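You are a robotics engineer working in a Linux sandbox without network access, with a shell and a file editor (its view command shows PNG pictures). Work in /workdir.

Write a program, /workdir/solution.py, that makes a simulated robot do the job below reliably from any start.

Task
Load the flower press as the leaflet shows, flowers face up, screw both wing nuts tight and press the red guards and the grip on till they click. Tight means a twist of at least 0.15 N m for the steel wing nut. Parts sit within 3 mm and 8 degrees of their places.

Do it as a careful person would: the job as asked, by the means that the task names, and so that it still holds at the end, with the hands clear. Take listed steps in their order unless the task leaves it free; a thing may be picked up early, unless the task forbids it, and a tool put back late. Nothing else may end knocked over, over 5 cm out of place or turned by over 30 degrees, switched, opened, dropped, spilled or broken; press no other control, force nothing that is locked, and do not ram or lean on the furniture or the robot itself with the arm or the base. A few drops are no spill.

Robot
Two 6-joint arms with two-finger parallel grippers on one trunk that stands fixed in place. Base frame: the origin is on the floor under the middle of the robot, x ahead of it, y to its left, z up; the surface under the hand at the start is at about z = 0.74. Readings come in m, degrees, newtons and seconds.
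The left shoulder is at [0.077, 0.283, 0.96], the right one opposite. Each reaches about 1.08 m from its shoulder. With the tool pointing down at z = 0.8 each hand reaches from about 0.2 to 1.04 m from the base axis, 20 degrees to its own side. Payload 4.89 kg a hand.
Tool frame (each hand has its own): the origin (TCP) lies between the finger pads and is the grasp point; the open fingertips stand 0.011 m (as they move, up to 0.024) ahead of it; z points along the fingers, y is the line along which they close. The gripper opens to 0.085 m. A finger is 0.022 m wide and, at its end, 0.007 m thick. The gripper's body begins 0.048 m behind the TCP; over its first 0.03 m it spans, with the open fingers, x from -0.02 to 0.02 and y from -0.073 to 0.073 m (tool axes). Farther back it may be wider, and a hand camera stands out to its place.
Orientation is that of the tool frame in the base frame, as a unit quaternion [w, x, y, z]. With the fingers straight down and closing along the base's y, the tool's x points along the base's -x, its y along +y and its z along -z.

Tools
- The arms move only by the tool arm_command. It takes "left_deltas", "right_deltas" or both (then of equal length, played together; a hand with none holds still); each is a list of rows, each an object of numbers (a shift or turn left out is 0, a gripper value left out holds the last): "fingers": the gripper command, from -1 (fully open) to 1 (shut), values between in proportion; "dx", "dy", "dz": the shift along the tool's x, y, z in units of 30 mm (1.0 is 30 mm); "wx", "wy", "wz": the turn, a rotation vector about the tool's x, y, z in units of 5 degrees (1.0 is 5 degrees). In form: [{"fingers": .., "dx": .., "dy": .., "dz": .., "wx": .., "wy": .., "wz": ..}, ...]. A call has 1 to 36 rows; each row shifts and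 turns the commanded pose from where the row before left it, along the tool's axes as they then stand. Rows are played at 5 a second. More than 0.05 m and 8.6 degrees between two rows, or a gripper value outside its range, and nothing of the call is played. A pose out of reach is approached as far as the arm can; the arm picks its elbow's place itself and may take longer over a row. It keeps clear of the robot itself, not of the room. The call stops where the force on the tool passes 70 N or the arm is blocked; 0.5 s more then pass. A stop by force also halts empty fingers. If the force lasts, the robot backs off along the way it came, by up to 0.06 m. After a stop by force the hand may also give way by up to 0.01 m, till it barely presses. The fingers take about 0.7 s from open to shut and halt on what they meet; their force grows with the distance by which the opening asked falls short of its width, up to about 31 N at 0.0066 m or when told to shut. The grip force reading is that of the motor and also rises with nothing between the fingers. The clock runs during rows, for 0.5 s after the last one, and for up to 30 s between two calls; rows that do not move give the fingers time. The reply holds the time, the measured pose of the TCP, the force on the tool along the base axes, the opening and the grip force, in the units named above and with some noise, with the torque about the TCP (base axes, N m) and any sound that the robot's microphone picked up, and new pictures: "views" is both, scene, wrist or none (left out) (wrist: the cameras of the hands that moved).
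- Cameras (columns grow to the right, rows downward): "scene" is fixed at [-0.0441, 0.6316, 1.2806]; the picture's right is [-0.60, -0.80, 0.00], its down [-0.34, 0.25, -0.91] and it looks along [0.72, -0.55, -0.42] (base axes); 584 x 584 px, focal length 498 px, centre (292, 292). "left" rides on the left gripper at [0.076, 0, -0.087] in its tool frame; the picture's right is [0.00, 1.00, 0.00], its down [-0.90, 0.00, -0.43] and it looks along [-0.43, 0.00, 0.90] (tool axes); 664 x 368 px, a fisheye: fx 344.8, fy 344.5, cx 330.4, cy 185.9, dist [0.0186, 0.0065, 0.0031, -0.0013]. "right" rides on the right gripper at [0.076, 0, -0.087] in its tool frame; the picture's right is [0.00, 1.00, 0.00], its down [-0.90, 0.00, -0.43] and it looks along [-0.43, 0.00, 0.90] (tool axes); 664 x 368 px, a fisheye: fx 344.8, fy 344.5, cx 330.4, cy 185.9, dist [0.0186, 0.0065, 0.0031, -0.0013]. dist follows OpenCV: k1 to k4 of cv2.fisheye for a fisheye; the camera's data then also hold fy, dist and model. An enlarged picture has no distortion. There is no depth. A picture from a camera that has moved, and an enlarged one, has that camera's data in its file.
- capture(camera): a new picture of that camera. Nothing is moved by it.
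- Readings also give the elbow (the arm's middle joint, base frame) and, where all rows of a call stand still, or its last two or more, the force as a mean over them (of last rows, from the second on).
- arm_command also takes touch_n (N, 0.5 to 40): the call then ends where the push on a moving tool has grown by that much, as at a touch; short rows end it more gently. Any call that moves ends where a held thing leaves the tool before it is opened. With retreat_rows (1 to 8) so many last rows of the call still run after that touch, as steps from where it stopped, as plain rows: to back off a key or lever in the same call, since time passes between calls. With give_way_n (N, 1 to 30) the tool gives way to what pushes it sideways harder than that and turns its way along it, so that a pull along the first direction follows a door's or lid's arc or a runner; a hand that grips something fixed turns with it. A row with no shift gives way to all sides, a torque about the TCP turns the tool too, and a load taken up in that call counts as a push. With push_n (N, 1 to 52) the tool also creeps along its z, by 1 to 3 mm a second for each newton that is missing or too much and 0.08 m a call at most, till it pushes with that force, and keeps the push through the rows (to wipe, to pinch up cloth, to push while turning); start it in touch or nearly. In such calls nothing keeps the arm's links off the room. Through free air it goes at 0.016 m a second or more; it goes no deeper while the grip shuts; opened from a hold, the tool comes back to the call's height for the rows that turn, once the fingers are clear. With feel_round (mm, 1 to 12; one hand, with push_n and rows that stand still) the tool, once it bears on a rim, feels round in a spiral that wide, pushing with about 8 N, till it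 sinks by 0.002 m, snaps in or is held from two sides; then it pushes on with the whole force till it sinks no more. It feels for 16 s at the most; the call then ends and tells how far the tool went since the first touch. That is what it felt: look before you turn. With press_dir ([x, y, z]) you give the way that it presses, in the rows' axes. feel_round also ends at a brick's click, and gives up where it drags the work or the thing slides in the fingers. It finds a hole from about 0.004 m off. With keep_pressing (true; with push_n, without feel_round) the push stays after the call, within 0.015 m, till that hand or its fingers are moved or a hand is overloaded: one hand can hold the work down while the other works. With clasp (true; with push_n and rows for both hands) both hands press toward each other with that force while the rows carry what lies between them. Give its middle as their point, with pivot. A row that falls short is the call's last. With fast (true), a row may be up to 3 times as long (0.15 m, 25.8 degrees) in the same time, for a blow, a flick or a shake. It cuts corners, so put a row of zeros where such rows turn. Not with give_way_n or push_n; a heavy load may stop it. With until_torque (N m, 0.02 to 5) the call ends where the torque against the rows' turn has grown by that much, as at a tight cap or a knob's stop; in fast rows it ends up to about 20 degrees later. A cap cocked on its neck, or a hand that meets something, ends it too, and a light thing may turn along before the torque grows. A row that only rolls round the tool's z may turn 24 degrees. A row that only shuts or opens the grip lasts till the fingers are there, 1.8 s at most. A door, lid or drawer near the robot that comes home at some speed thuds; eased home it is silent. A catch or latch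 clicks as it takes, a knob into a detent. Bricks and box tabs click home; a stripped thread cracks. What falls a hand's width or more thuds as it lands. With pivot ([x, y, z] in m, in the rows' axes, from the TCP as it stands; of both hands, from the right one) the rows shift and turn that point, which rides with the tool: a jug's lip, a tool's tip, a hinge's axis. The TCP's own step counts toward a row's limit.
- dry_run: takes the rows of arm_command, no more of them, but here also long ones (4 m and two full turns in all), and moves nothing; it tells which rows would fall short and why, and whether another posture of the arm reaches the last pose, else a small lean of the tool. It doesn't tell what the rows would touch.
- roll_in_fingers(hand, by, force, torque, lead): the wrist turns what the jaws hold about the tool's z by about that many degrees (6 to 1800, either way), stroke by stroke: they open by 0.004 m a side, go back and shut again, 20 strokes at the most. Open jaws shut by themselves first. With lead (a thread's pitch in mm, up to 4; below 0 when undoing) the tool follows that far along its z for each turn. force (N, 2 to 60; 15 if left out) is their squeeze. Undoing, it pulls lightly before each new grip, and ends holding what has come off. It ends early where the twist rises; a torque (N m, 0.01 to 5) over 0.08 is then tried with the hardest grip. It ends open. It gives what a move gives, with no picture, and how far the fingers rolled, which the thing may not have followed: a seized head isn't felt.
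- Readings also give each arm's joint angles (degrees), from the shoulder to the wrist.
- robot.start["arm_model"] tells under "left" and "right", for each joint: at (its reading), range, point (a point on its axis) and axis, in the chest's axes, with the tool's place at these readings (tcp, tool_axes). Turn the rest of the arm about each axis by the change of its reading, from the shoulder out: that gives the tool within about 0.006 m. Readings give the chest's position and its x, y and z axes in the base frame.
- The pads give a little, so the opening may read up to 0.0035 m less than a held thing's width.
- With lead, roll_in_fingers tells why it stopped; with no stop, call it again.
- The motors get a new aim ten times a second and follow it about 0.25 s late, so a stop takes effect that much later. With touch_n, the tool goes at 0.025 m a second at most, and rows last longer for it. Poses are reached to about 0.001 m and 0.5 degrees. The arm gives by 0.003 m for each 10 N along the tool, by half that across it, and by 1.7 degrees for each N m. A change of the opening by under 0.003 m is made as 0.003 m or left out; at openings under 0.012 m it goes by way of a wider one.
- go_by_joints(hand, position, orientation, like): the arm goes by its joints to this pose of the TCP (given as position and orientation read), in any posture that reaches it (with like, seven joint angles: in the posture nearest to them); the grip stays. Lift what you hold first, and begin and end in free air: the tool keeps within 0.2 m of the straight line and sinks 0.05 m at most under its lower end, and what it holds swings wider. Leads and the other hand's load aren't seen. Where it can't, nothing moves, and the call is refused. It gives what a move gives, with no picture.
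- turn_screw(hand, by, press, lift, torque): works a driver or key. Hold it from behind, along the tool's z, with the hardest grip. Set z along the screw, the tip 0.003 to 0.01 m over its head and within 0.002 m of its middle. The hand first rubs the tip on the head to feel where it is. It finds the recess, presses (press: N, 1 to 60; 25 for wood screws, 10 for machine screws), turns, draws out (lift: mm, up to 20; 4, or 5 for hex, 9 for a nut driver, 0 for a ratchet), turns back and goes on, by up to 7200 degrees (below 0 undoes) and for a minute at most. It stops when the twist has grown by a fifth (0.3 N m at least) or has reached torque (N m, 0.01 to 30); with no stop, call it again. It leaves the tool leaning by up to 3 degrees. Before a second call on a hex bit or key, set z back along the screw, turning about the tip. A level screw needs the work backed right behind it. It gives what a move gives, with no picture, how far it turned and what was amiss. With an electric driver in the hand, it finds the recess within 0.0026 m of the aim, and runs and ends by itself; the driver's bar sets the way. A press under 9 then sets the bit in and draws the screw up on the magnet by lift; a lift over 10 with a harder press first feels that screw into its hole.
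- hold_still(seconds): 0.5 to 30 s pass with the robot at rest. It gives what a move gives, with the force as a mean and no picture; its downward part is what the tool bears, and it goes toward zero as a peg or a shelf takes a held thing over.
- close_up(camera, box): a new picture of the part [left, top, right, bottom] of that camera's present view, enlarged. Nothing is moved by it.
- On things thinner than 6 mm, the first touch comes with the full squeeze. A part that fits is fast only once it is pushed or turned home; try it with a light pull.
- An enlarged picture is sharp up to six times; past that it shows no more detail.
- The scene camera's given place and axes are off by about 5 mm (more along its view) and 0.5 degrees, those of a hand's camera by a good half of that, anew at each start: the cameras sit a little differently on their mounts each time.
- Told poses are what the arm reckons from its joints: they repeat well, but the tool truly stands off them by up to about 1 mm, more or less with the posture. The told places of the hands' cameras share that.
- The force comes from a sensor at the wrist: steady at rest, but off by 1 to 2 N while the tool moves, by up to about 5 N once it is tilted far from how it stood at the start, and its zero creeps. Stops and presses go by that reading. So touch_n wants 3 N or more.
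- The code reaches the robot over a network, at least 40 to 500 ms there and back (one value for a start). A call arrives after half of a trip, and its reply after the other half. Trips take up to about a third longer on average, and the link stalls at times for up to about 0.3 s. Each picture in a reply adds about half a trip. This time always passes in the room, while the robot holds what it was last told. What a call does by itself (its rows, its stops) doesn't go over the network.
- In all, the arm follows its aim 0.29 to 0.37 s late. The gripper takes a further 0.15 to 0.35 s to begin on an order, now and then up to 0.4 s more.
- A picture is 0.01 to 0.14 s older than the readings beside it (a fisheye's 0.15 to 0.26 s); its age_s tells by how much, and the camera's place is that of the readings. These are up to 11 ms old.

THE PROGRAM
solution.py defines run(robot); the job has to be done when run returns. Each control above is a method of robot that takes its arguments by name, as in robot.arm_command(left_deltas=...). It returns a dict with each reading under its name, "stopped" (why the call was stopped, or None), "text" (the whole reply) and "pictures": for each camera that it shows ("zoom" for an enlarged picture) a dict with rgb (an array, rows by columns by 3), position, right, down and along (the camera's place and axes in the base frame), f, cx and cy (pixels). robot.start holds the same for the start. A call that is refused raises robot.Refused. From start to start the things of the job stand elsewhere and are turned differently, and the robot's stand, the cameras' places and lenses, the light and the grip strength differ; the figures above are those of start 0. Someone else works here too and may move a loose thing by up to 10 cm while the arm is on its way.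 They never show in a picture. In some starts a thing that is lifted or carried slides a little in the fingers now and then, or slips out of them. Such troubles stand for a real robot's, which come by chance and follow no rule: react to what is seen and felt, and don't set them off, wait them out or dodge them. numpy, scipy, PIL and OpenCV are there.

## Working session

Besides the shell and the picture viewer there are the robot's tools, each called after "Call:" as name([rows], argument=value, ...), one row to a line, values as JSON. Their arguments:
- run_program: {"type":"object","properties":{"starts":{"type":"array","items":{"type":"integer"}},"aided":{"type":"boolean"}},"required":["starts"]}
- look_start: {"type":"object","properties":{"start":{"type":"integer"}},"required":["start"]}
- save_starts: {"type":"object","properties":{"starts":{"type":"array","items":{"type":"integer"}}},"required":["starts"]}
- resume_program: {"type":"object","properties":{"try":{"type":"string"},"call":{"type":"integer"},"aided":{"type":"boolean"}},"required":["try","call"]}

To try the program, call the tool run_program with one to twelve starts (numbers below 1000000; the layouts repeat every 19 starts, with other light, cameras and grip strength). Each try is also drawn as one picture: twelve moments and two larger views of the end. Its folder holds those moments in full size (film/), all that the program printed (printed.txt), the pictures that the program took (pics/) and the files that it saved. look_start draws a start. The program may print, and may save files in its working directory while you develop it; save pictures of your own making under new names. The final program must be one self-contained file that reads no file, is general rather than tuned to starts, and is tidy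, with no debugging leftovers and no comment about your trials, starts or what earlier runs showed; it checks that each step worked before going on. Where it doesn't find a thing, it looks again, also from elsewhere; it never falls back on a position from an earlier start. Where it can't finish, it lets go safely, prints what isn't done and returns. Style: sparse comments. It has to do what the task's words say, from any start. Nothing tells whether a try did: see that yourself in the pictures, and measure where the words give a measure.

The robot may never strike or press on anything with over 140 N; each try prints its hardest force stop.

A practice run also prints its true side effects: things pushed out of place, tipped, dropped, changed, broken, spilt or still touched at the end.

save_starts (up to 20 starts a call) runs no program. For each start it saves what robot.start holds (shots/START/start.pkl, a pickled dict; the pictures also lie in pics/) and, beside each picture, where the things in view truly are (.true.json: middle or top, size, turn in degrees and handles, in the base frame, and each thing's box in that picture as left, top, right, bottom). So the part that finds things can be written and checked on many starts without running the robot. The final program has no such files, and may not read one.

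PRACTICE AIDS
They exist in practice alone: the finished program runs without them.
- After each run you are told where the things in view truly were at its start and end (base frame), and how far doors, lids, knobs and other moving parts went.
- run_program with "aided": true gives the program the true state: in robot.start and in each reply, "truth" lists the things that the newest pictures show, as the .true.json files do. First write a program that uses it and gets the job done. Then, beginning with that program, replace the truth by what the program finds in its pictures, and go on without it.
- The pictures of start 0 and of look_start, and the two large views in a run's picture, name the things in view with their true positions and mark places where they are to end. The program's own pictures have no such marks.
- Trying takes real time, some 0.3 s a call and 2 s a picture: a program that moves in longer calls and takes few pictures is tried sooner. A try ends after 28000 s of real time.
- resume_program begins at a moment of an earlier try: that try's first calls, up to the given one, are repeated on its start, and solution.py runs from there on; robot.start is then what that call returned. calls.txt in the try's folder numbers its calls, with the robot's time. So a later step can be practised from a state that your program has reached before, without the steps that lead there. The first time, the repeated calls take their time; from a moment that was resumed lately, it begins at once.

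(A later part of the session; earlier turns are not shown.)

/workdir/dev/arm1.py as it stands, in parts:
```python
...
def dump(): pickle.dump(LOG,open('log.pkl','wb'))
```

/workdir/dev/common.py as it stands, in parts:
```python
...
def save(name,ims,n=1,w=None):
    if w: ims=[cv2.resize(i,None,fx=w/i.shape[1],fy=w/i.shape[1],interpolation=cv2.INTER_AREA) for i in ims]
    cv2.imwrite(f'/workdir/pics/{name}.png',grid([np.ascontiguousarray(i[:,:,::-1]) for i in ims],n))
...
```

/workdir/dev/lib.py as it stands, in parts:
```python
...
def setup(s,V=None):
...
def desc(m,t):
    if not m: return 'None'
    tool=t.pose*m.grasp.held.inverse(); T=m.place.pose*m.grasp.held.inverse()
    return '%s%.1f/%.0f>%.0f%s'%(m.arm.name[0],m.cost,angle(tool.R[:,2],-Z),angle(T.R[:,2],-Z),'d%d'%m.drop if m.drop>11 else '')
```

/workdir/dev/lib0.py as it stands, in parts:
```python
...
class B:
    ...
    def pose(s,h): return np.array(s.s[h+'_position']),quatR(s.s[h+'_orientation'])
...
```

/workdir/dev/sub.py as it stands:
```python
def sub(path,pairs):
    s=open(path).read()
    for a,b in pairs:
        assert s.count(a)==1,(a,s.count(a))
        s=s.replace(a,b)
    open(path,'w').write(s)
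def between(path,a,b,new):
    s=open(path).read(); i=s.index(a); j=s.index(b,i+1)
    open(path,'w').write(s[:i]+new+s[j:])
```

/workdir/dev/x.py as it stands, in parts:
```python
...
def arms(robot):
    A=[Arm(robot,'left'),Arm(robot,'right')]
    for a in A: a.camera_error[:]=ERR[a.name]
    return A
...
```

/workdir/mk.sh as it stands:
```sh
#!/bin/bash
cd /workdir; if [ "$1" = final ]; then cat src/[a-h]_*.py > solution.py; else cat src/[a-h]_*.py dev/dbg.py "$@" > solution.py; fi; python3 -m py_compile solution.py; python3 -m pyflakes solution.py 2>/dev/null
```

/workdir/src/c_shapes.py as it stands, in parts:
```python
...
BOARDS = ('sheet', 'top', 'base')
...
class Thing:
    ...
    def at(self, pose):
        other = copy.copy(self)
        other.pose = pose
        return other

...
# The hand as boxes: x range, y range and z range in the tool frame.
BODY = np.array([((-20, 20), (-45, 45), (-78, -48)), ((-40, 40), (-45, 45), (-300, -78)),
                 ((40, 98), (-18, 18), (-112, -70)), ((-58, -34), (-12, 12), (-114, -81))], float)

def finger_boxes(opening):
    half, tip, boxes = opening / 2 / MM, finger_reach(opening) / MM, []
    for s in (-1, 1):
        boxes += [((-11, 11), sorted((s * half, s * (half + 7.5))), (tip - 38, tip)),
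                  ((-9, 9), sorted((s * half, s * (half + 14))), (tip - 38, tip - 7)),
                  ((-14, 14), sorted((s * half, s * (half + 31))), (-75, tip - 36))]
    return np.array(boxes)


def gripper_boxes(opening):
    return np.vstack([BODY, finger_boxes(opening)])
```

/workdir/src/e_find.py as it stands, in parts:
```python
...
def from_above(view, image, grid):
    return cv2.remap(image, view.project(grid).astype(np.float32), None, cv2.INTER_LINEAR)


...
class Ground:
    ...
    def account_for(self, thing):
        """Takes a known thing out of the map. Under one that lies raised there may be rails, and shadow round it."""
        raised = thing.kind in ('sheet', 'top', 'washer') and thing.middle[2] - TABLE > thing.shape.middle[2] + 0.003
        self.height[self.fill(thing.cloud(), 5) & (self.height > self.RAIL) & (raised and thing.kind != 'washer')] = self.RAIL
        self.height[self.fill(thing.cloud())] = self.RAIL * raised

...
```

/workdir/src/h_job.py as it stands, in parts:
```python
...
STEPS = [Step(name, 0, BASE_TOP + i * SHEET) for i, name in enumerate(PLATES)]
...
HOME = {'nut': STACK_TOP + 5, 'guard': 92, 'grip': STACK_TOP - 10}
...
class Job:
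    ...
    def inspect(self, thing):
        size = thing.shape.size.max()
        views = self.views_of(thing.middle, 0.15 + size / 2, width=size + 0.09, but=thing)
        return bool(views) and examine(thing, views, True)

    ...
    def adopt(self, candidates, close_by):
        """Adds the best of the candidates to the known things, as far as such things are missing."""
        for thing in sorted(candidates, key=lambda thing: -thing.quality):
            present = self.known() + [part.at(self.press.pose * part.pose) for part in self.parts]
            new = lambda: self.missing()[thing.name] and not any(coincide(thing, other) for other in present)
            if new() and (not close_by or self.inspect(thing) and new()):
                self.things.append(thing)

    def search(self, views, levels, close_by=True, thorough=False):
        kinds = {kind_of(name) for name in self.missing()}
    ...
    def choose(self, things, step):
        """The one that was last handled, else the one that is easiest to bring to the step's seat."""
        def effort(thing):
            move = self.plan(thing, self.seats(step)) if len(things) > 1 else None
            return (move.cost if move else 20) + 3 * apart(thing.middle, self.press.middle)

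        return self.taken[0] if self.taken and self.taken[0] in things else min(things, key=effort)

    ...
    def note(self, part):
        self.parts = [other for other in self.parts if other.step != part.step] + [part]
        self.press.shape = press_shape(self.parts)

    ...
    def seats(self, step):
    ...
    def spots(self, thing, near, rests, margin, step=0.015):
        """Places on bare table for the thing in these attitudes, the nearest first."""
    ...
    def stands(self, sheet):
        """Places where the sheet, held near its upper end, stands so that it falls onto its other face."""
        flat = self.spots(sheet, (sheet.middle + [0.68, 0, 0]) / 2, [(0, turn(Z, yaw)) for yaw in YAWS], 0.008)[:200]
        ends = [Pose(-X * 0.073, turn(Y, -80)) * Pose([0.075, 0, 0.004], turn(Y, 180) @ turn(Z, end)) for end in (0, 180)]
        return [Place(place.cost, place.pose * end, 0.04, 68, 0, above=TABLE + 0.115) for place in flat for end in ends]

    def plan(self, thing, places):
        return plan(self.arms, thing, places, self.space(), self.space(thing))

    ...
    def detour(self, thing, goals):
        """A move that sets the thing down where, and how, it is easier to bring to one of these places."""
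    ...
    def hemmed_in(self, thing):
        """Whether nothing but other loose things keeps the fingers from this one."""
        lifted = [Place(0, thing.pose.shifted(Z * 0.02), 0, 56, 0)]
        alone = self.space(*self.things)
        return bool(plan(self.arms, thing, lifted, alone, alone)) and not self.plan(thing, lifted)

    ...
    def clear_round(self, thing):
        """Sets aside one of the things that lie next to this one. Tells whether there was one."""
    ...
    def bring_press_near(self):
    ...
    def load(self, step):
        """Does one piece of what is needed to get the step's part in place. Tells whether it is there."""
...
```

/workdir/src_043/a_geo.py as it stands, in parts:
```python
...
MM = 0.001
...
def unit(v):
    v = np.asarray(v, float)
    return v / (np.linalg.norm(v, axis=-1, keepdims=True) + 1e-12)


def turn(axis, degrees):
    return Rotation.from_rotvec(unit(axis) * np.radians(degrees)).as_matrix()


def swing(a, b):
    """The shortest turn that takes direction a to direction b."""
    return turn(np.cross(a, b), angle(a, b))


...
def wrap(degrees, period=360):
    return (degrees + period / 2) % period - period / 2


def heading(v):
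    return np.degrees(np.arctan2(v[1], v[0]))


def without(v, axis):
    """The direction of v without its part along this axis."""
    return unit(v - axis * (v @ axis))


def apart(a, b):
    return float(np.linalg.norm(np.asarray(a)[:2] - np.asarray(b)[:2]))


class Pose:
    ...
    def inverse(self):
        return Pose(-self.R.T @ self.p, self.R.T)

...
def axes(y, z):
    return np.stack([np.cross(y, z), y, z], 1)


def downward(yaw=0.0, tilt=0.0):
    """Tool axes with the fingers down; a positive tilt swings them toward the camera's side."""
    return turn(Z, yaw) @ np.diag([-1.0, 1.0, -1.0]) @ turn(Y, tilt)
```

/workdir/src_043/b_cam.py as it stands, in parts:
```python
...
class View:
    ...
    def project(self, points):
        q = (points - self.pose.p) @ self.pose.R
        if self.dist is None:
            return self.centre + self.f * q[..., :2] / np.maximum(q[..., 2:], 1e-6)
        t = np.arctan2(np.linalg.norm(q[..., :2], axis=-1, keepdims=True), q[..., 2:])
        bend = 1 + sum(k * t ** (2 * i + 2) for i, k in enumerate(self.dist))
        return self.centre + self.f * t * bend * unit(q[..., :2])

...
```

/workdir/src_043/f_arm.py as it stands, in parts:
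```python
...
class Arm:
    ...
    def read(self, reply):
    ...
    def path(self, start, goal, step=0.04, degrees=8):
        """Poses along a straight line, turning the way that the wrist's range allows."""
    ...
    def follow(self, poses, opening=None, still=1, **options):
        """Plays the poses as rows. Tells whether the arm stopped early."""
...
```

```bash
cd /workdir; python3 - <<'E'
import sys; sys.path.insert(0,'dev')
from sub import *
sub('src/h_job.py',[("""self.inspect(thing) and new()):
                self.things.append(thing)
""","""self.inspect(thing) and new()):
                self.things.append(thing)
                self.ground.account_for(thing)
""")])
E
cat > dev/p1.py <<'E'
# offline planner over the layouts
exec(open('/workdir/dev/lib.py').read())
def job(s):
    j=setup(s); del j.V
    o=[]; t0=time.time(); j.inspect=lambda t:True; j.see_press=lambda:None
    def shift(t,m):
        o.append('[%s %s %.0fmm %.0fdeg x-front %.0f]'%(t.name[:3],desc(m,t),apart(t.pose.p,m.place.pose.p)*1e3,wrap(heading(t.pose.R[:,0])-heading(m.place.pose.R[:,0])),(m.place.pose.p[0]-j.ground.front)*1e3) if t.kind in BOARDS else '[%s %.0f]'%(desc(m,t),(m.place.pose.p[0]-j.ground.front)*1e3))
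        t.pose=m.place.pose
        if t.kind=='nut' and t.pose.R[2,2]>.7: t.pose=Pose([*t.pose.p[:2],.74],swing(t.pose.R[:,2],Z)@t.pose.R)
    j.shift=shift
    try:
      for step in STEPS:
        for k in range(6):
            j.bring_press_near()
            named=[t for t in j.things if t.name==step.name]
            if not named: o.append(step.name[:3]+'-none'); break
            t=j.choose(named,step); j.taken=(t,None); seats=j.seats(step); m=j.plan(t,seats)
            if m:
                if m.cost>2 or m.drop>11 or step.name=='grip' or (t.kind=='sheet' and m.grasp.depth<6): o.append(step.name[:3]+':'+desc(m,t)+'D%.0f'%m.grasp.depth)
                j.things.remove(t); p=t.at(j.press.pose.inverse()*m.place.pose); p.step=step
                if step.name in HOME: p.pose.p[2]=HOME[step.name]*MM
                j.note(p); break
            m=j.detour(t,seats)
            if m: shift(t,m)
            elif not(j.hemmed_in(t) and j.clear_round(t)): o.append('DRAG '+t.name); break
        else: o.append('FAIL '+step.name)
    except Trouble as e: o.append('TROUBLE %s'%e)
    print(s,'%.0fs'%(time.time()-t0),*o,flush=True)
if __name__=='__main__': mp.Pool(2).map(job,list(map(int,sys.argv[1:])) or range(19),1)
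E
OMP_NUM_THREADS=1 timeout 570 python3 dev/p1.py | sort -n
```

```text
0 16s pin:r2.0/0>0D3 [l4.1/35>43 114] [l2.1/35>43 87] gri:l1.6/35>55D7
1 14s [bas l3.8/45>45 14mm 0deg x-front 181] div:l1.6/0>0D3 [r2.3/35>43 87] [r2.6/35>43 57] gri:r1.6/35>55D7
2 22s [bas l5.0/45>45 70mm -30deg x-front 126] div:l1.8/0>0D3 div:l2.0/15>0D4 div:l3.4/14>15D2 [r3.5/35>43 53] [r3.1/35>43 44] gri:r1.9/35>55D7
3 17s div:l2.4/15>0D1 [l2.8/35>43 116] [r1.7/35>43 91] gri:r1.7/37>55D7
4 16s [bas l5.9/45>45 63mm 60deg x-front 131] div:l2.3/15>0D1 [r2.8/35>43 113] [r2.6/35>43 48] gri:l1.9/35>55D7
5 15s [l1.4/0>0 198] [bas r4.6/45>45 54mm 15deg x-front 127] yel:r2.0/0>0D10 pur:r2.1/14>0D3 was-none [r3.0/35>43 95] [r3.3/35>43 37] gri:l1.7/35>55D7
6 19s div:l2.3/10>10D3 pur:r2.4/16>0D1 top:l2.7/35>35D6 [r2.7/35>43 87] [r2.4/35>43 94] gri:r1.9/37>55D7
7 16s [bas l4.6/45>45 45mm -15deg x-front 175] pur:r3.2/13>13D2 div:l3.5/0>16d16D4 [r3.0/35>43 81] [r2.6/35>43 74] gri:r2.3/35>55D7
8 17s [top r3.9/0>0 157mm -93deg x-front 320] pur:r1.8/0>0D3 [r2.2/35>43 100] [r2.3/35>43 97] gri:r2.0/35>55D7
9 19s [bas l3.8/45>45 20mm 15deg x-front 192] pin:r2.3/0>0D10 yel:l2.0/0>0D10 pur:r2.3/15>20D9 [l2.5/35>43 87] [l2.7/35>43 76] [l1.6/0>0 102] gri:l1.8/35>55D7
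10 18s [r1.4/0>0 91] [bas r5.8/45>45 100mm -30deg x-front 146] yel:r2.3/0>0d17D10 pur:r2.5/18>0D1 div:l2.1/10>10D3 [r2.9/35>43 78] [r2.4/35>43 79] gri:r1.8/35>55D7
11 18s pur:r2.7/12>12D2 [r2.4/35>43 120] [r2.5/35>43 84] gri:l1.8/35>55D7
12 25s yel:r1.5/0>0D3 div:l2.2/10>10D10 div:l2.2/0>0D10 div:l2.5/14>10D6 was-none [l2.5/35>43 67] [r2.5/35>43 88] gri:r1.8/35>55D7
13 15s [bas l3.8/45>45 20mm 0deg x-front 242] top:l2.1/25>10D3 [l3.1/20>20 88] [l2.1/35>43 86] [r2.2/35>43 93] gri:r1.8/35>55D7
14 20s div:l1.7/0>0D3 div:l1.6/0>0D3 [r2.0/35>43 90] [r1.8/35>43 81] gri:l1.7/37>55D7
15 16s pin:r1.7/0>0D3 [l0.9/0>0 141] [l1.8/35>43 126] [r2.6/35>43 97] gri:r1.9/35>55D7
16 19s [top r5.5/0>0 225mm 89deg x-front 43] yel:r1.8/0>0D3 div:l2.6/7>7D2 [r2.2/35>43 96] [r2.2/35>43 94] gua-none gri-none
17 19s [r1.4/0>0 72] [bas r3.8/45>45 30mm -15deg x-front 163] div:l2.6/10>10d13D10 div:l2.1/10>10D10 div:l2.1/10>10D10 div:l2.1/10>10D10 was:l2.3/20>20D3 [r4.4/35>43 88] [r2.9/35>43 74] gri-none
18 15s [l2.0/35>43 96] [r2.6/35>43 80] [l0.2/0>1 106] gri:l1.6/37>55D7
```

```bash
cd /workdir; cat > dev/x_hand.py <<'E'


def _hand(self):
    arm=self.arms[0]; S=self.arms[0].robot.start['pictures']['scene']; eye=np.array(S['position']); out=[]
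    P=np.array([.45,.30,1.0]); ray=unit(P+Z*.07-eye)
    for k,yaw in enumerate((90,0)):
        R=downward(heading(ray)+yaw)
        if yaw: R=turn(R[:,0],-np.sign(R[:,1]@ray)*np.degrees(np.arcsin(-ray[2]))*-1)@R if 0 else axes(ray*np.sign(R[:,1]@ray),without(-Z,ray))
        else: z=without(-Z,ray); R=axes(np.cross(z,-ray),z)
        arm.follow(arm.path(arm.aim,Pose(P,R)),.055,3)
        c=View(S,np.zeros(6)).project(arm.pose([0,0,-.07]))
        r=arm.robot.close_up(camera='scene',box=[int(v) for v in (*(c-95),*(c+95))])
        out.append((r['pictures']['zoom'],arm.pose.p,arm.pose.R,arm.opening))
    pickle.dump(out,open('hand.pkl','wb'))
Job.do=_hand
E
./mk.sh dev/x_hand.py
```

```text
(no output)
```

Call:
run_program(starts=[0], aided=true)

```text
start 0: the program ran to its end; ended at 15 s after 6 calls; force stops 0; side effects: none; picture: runs/045_start0/film.png
truly, at the start (base frame, m): flower press base middle [0.792, 0.044, 0.79], turned -125.0 degrees; corrugated divider middle [0.743, 0.188, 0.752], turned 4.0 degrees; flower blotter middle [0.744, -0.309, 0.752], turned -2.0 degrees; corrugated divider middle [0.727, 0.267, 0.752], turned -2.0 degrees; flower blotter middle [0.73, -0.165, 0.752], turned -3.0 degrees; corrugated divider middle [0.809, 0.341, 0.749], turned 4.0 degrees; flower blotter middle [0.747, -0.246, 0.752], turned 0.0 degrees; corrugated divider middle [0.729, 0.41, 0.752], turned -2.0 degrees; flower blotter middle [0.75, -0.398, 0.752], turned 7.0 degrees; corrugated divider middle [0.725, 0.485, 0.752], turned -9.0 degrees; flower press top middle [0.749, -0.084, 0.756], turned 1.0 degrees; thick washer middle [0.59, 0.356, 0.749], turned -89.0 degrees; thick washer middle [0.595, 0.468, 0.75], turned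 -93.0 degrees; steel wing nut middle [0.61, 0.204, 0.747], turned -54.0 degrees; steel wing nut middle [0.634, 0.083, 0.747], turned 71.0 degrees; stud guard middle [0.595, 0.273, 0.748], turned 56.0 degrees
truly, at the end (base frame, m): flower press base middle [0.792, 0.044, 0.79], turned -125.0 degrees; corrugated divider middle [0.743, 0.188, 0.752], turned 4.0 degrees; flower blotter middle [0.744, -0.309, 0.752], turned -2.0 degrees; corrugated divider middle [0.727, 0.267, 0.752], turned -2.0 degrees; flower blotter middle [0.73, -0.165, 0.752], turned -3.0 degrees; corrugated divider middle [0.809, 0.341, 0.749], turned 4.0 degrees; flower blotter middle [0.747, -0.246, 0.752], turned 0.0 degrees; corrugated divider middle [0.729, 0.41, 0.752], turned -2.0 degrees; flower blotter middle [0.75, -0.398, 0.752], turned 7.0 degrees; corrugated divider middle [0.725, 0.485, 0.752], turned -9.0 degrees; flower press top middle [0.749, -0.084, 0.756], turned 1.0 degrees; thick washer middle [0.59, 0.356, 0.749], turned -89.0 degrees; thick washer middle [0.595, 0.468, 0.75], turned -93.0 degrees; steel wing nut middle [0.61, 0.204, 0.747], turned -54.0 degrees; steel wing nut middle [0.634, 0.083, 0.747], turned 71.0 degrees; stud guard middle [0.595, 0.273, 0.748], turned 56.0 degrees
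END t=15 calls=6 pics=0 real=12 mem=96 left=17 snaps=0
```

```bash
cd /workdir; cat > dev/t29.py <<'E'
exec(open('/workdir/dev/lib.py').read())
ims=[]
for k,(pic,p,R,w) in enumerate(pickle.load(open('runs/045_start0/hand.pkl','rb'))):
    v=View(pic,np.zeros(6)); T=Pose(p,R); u,z=np.meshgrid(np.arange(-110,110,.33),np.arange(-160,40,.33))
    G=np.stack([u,0*u,z] if k==0 else [0*u,u,z],-1)*MM
    im=(np.sqrt(from_above(v,v.rgb,T(G))/255.)*255).astype(np.uint8)
    for a in range(-100,101,20): cv2.line(im,(int((a+110)/.33),0),(int((a+110)/.33),6),(255,255,0)); cv2.putText(im,str(a),(int((a+110)/.33)-10,18),0,.35,(255,255,0))
    for a in range(-140,31,20): cv2.line(im,(0,int((a+160)/.33)),(6,int((a+160)/.33)),(255,255,0)); cv2.putText(im,str(a),(8,int((a+160)/.33)+4),0,.35,(255,255,0))
    for b in gripper_boxes(w): cv2.rectangle(im,(int((b[k][0]+110)/.33),int((b[2][0]+160)/.33)),(int((b[k][1]+110)/.33),int((b[2][1]+160)/.33)),(255,0,0))
    ims.append(im)
save('v',ims,2)
E
python3 dev/t29.py
```

```text
(no output)
```

View /workdir/pics/v.png

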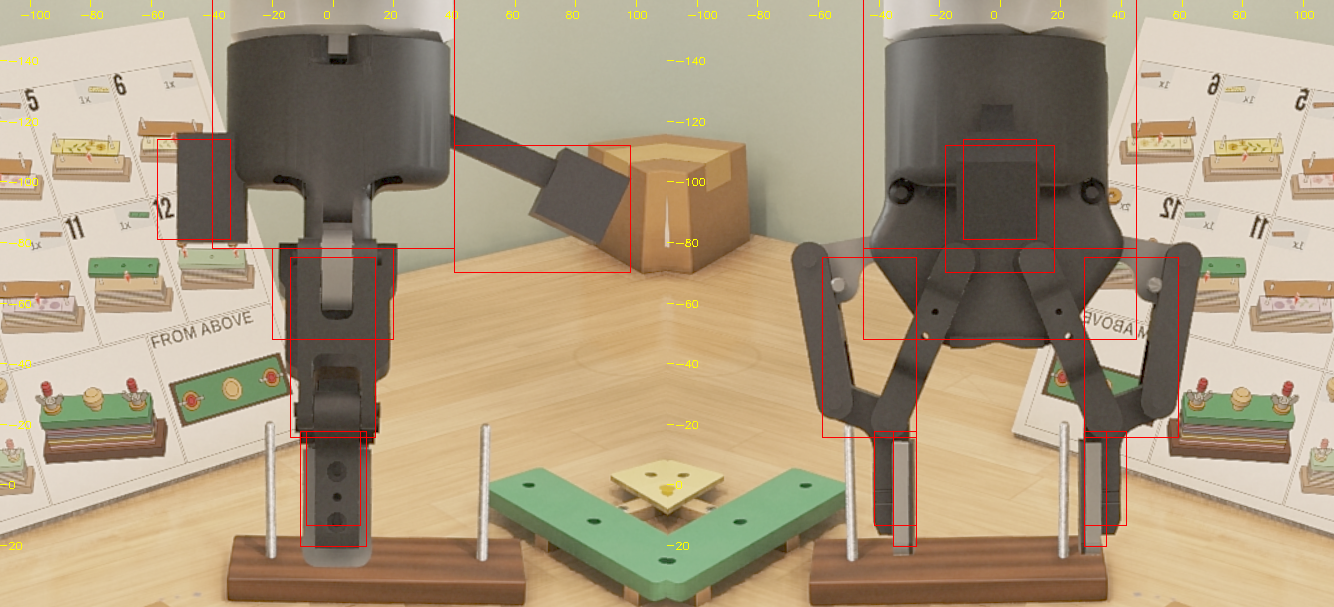

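```bash
cd /workdir; python3 - <<'E'
import sys; sys.path.insert(0,'dev')
from sub import *
between('src/c_shapes.py','BODY = np.array','\n\ndef finger_boxes','''BODY = np.array([((-20, 20), (-42, 42), (-99, -47)), ((-40, 40), (-40, 40), (-300, -98)), ((-54, -29), (-14, 14), (-118, -80)),
                 ((38, 70), (-8, 8), (-124, -100)), ((62, 98), (-14, 14), (-113, -79))], float)
''')
sub('src/c_shapes.py',[("""(-75, tip - 36))]""","""(-75, tip - 36)),
                  ((-14, 14), sorted((s * 40, s * (63 + half / 4))), (-82, -50))]""")])
E
OMP_NUM_THREADS=1 timeout 570 python3 dev/p1.py | sort -n
```

```text
0 17s pin:r2.0/0>0D3 [l4.1/35>43 114] [l2.1/35>43 87] gri:l1.6/35>55D7
1 13s [bas l0.7/0>0 14mm 0deg x-front 181] div:l1.6/0>0D3 [r2.3/35>43 87] [r2.6/35>43 57] gri:r1.6/35>55D7
2 18s [bas r1.7/10>10 81mm 0deg x-front 126] div:l1.7/0>0D3 div:l1.9/15>0D4 div:l3.1/24>10D1 [r3.3/35>43 83] [r3.0/35>43 59] gri:r1.9/37>55D7
3 17s div:l2.4/15>0D1 [l2.8/35>43 116] [r1.8/35>43 91] gri:r1.7/37>55D7
4 12s [bas r2.3/0>0 41mm 45deg x-front 151] div:l2.3/15>0D1 [r2.7/35>43 98] [r2.6/35>43 48] gri:l1.9/35>55D7
5 13s [l1.4/0>0 198] [bas l1.8/10>10 54mm 15deg x-front 127] yel:r2.0/0>0D10 pur:r2.1/14>0D3 was-none [r3.0/35>43 95] [r3.3/35>43 37] gri:l1.7/35>55D7
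6 21s div:l2.3/10>10D3 pur:r2.4/16>0D1 top:l2.7/35>35D6 [r2.7/35>43 87] [r2.4/35>43 94] gri:r2.0/35>55D7
7 15s [bas l1.8/10>10 45mm -15deg x-front 175] pur:r3.2/13>13D2 div:l3.5/0>16d16D4 [r3.0/35>43 81] [r2.6/35>43 74] gri:r2.3/35>55D7
8 18s [top r3.9/0>0 157mm -93deg x-front 320] pur:r1.8/0>0D3 [r2.3/35>43 85] [r2.3/35>43 97] gri:r2.0/35>55D7
9 18s [bas l1.5/0>0 20mm 15deg x-front 192] pin:r2.3/0>0D10 yel:l2.0/0>0D10 pur:r2.3/15>20D9 [l2.5/35>43 87] [l2.7/35>43 76] [l0.9/0>0 87] gri:r2.8/37>55D7
10 14s [bas l3.1/10>10 81mm -45deg x-front 166] yel:r2.3/0>0d18D10 pur:r2.6/20>10D1 div:l2.1/10>10D3 [r2.9/35>43 78] [r2.4/35>43 79] gri:l1.9/35>55D7
11 18s pur:r2.7/12>12D2 [r2.4/35>43 120] [r2.5/35>43 84] gri:l1.8/35>55D7
12 25s yel:r1.5/0>0D3 div:l2.2/10>10D10 div:l2.2/0>0D10 div:l2.5/14>10D6 was-none [l2.5/35>43 67] [r2.5/35>43 88] gri:r1.8/35>55D7
13 14s [bas l0.9/0>0 20mm 0deg x-front 242] top:l2.1/25>10D3 [l3.1/20>20 88] [l2.1/35>43 86] [r2.2/35>43 93] gri:r1.8/35>55D7
14 21s div:l1.7/0>0D3 div:l1.6/0>0D3 [r2.0/35>43 90] [r1.8/35>43 81] gri:l1.7/37>55D7
15 16s pin:r1.7/0>0D3 [l0.9/0>0 141] [l1.8/35>43 126] [r2.6/35>43 97] gri:r1.9/35>55D7
16 19s [top r5.5/0>0 225mm 89deg x-front 43] yel:r1.8/0>0D3 div:l2.6/7>7D2 [r2.2/35>43 96] [r2.2/35>43 94] gua-none gri-none
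17 19s [r1.4/0>0 72] [bas r2.3/10>10 30mm -15deg x-front 163] div:l2.1/10>10D10 div:l2.1/10>10D10 div:l2.7/20>20D10 div:l2.1/10>10D10 was:l2.3/20>20D3 [r4.4/35>43 88] [r2.9/35>43 74] gri-none
18 16s [l2.0/35>43 96] [r2.6/35>43 80] [l1.0/0>1 136] gri:l1.9/35>55D7
```

```bash
cd /workdir; cat > dev/p2.py <<'E'
exec(open('/workdir/dev/lib.py').read())
def job(s):
    j=setup(s); del j.V; o=[]; rng=np.random.default_rng(s)
    t=[t for t in j.things if t.name=='pink'][0]
    for case in range(3):
        t0=time.time()
        if case:
            P=j.spots(t,j.press.middle,[(0,turn(Z,rng.uniform(0,360)))],.003)[:30]
            if not P: o.append('nospot'); continue
            t.pose=P[rng.integers(len(P))].pose
        o.append('| (%.2f %.2f %.0f)'%(*t.pose.p[:2],heading(t.pose.R[:,0])))
        for k in range(2):
            G=j.stands(t); m=j.plan(t,G)
            if m: o.append('flip '+desc(m,t)); break
            m=j.detour(t,G); o.append('detour '+desc(m,t))
            if not m: break
            t.pose=m.place.pose
        o.append('%.0fs'%(time.time()-t0))
    print(s,*o,flush=True)
if __name__=='__main__': mp.Pool(2).map(job,list(map(int,sys.argv[1:])) or range(19),1)
E
OMP_NUM_THREADS=1 timeout 570 python3 dev/p2.py
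```

```text
1 | (0.78 -0.36 -3) flip r4.9/35>65 0s nospot nospot
0 | (0.74 -0.31 -2) flip r5.4/35>65 0s | (0.67 0.01 -131) flip l4.1/35>65 0s | (0.64 -0.02 15) flip l4.0/35>65 0s
2 | (0.82 -0.31 -2) flip r5.0/35>65 0s | (0.98 0.02 94) detour None 0s | (0.76 0.12 -67) flip l5.1/35>65 0s
3 | (0.67 -0.31 1) flip r5.3/35>65 0s nospot | (0.80 0.22 85) flip l5.6/35>65 0s
5 | (0.82 -0.36 1) detour None 0s | (0.74 0.13 -70) detour None 0s | (0.74 0.13 -69) detour None 0s
4 | (0.85 -0.41 -4) flip r4.6/35>65 0s | (0.74 0.04 -20) flip l4.7/35>65 0s | (0.92 -0.10 -9) detour r4.4/10>10 flip l4.8/35>65 1s
7 | (0.83 -0.31 -3) detour None 0s nospot nospot
6 | (0.84 -0.32 -1) flip r3.3/35>65 0s | (0.99 -0.20 -166) flip r5.5/35>65 0s | (0.72 0.19 133) flip l5.4/35>65 0s
9 | (0.78 -0.26 2) flip r4.6/35>65 0s nospot | (0.90 0.09 103) flip l6.5/35>65 0s
8 | (0.75 -0.36 -4) flip r4.4/35>65 0s | (0.84 -0.01 118) flip l4.9/35>65 0s | (0.60 -0.24 115) flip r6.3/35>65 0s
11 | (0.73 -0.40 -3) flip r4.4/35>65 0s nospot nospot
10 | (0.83 -0.26 1) flip r3.3/35>65 0s | (0.90 0.12 -16) detour l3.3/10>10 flip l4.4/35>65 1s | (0.72 -0.12 -62) flip r4.6/35>65 0s
12 | (0.78 -0.46 -3) flip r4.7/35>65 0s | (0.88 -0.34 90) detour r6.2/20>20 flip r5.8/35>65 1s | (0.89 0.19 68) flip l5.4/35>65 0s
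13 | (0.73 -0.36 -3) flip r4.7/35>65 0s | (0.84 -0.08 -49) detour None 1s | (0.85 -0.25 -68) flip r5.9/35>65 0s
14 | (0.73 -0.40 -2) flip r4.2/35>65 0s | (0.60 -0.17 -61) flip r5.0/35>65 0s | (0.61 -0.17 -107) flip r5.0/35>65 0s
15 | (0.68 -0.36 -1) flip r5.0/35>65 0s | (0.55 -0.17 -111) flip r4.1/35>65 0s | (0.57 0.11 124) flip l4.4/35>65 0s
16 | (0.73 -0.36 -1) flip r4.3/35>65 0s | (0.65 -0.10 -156) flip r4.6/35>65 0s | (0.65 -0.08 34) flip r4.9/45>55 0s
17 | (0.89 -0.41 -4) flip r3.6/35>65 0s | (0.79 0.01 -56) flip l4.9/35>65 0s nospot
18 | (0.68 -0.31 -3) flip r4.0/35>65 0s | (0.63 0.13 144) flip l6.9/35>65 1s | (0.78 -0.19 101) flip r4.7/35>65 0s
```

```bash
cd /workdir; ls; cat mk.sh; wc -l src/*.py dev/*.py; df -h . | tail -1
```

```text
__pycache__
data
dev
mk.sh
mont.py
pics
runs
shots
solution.py
src
src_039
src_043
start0
tt.py
#!/bin/bash
cd /workdir; if [ "$1" = final ]; then cat src/[a-h]_*.py > solution.py; else cat src/[a-h]_*.py dev/dbg.py "$@" > solution.py; fi; python3 -m py_compile solution.py; python3 -m pyflakes solution.py 2>/dev/null
    82 src/a_geo.py
    36 src/b_cam.py
   130 src/c_shapes.py
   152 src/d_fit.py
   367 src/e_find.py
   180 src/f_arm.py
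   186 src/g_plan.py
   658 src/h_job.py
    74 dev/arm1.py
    29 dev/c1.py
    31 dev/c2.py
    29 dev/c3.py
    33 dev/common.py
    79 dev/dbg.py
    19 dev/e1.py
     9 dev/e10.py
    26 dev/e11.py
    17 dev/e12.py
    12 dev/e13.py
    14 dev/e14.py
    10 dev/e15.py
    14 dev/e16.py
    24 dev/e17.py
    17 dev/e18.py
    24 dev/e19.py
    27 dev/e2.py
    24 dev/e20.py
    15 dev/e3.py
    38 dev/e4.py
    34 dev/e5.py
    33 dev/e6.py
    11 dev/e7.py
    36 dev/e8.py
    29 dev/e9.py
    11 dev/g.py
    45 dev/lib.py
    58 dev/lib0.py
    17 dev/m1.py
    18 dev/m2.py
    41 dev/m3.py
    29 dev/p1.py
    20 dev/p2.py
    14 dev/slides.py
    19 dev/stage.py
     9 dev/sub.py
     4 dev/t1.py
    23 dev/t10.py
    15 dev/t11.py
    13 dev/t12.py
    23 dev/t13.py
    57 dev/t14.py
    16 dev/t15.py
    16 dev/t16.py
    13 dev/t17.py
    41 dev/t18.py
    14 dev/t19.py
    12 dev/t2.py
     9 dev/t20.py
    11 dev/t21.py
    14 dev/t22.py
    14 dev/t23.py
    12 dev/t24.py
    14 dev/t25.py
    10 dev/t26.py
     7 dev/t27.py
    15 dev/t28.py
    11 dev/t29.py
     9 dev/t3.py
    27 dev/t4.py
    21 dev/t5.py
    10 dev/t6.py
    12 dev/t7.py
    30 dev/t8.py
    13 dev/t9.py
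     6 dev/truth.py
    11 dev/v.py
    47 dev/x.py
    23 dev/x1.py
    12 dev/x2.py
    11 dev/x3.py
    15 dev/x_hand.py
    14 dev/xlib.py
  3405 total
/dev/vda        252G  3.7G   78G   5% /
```

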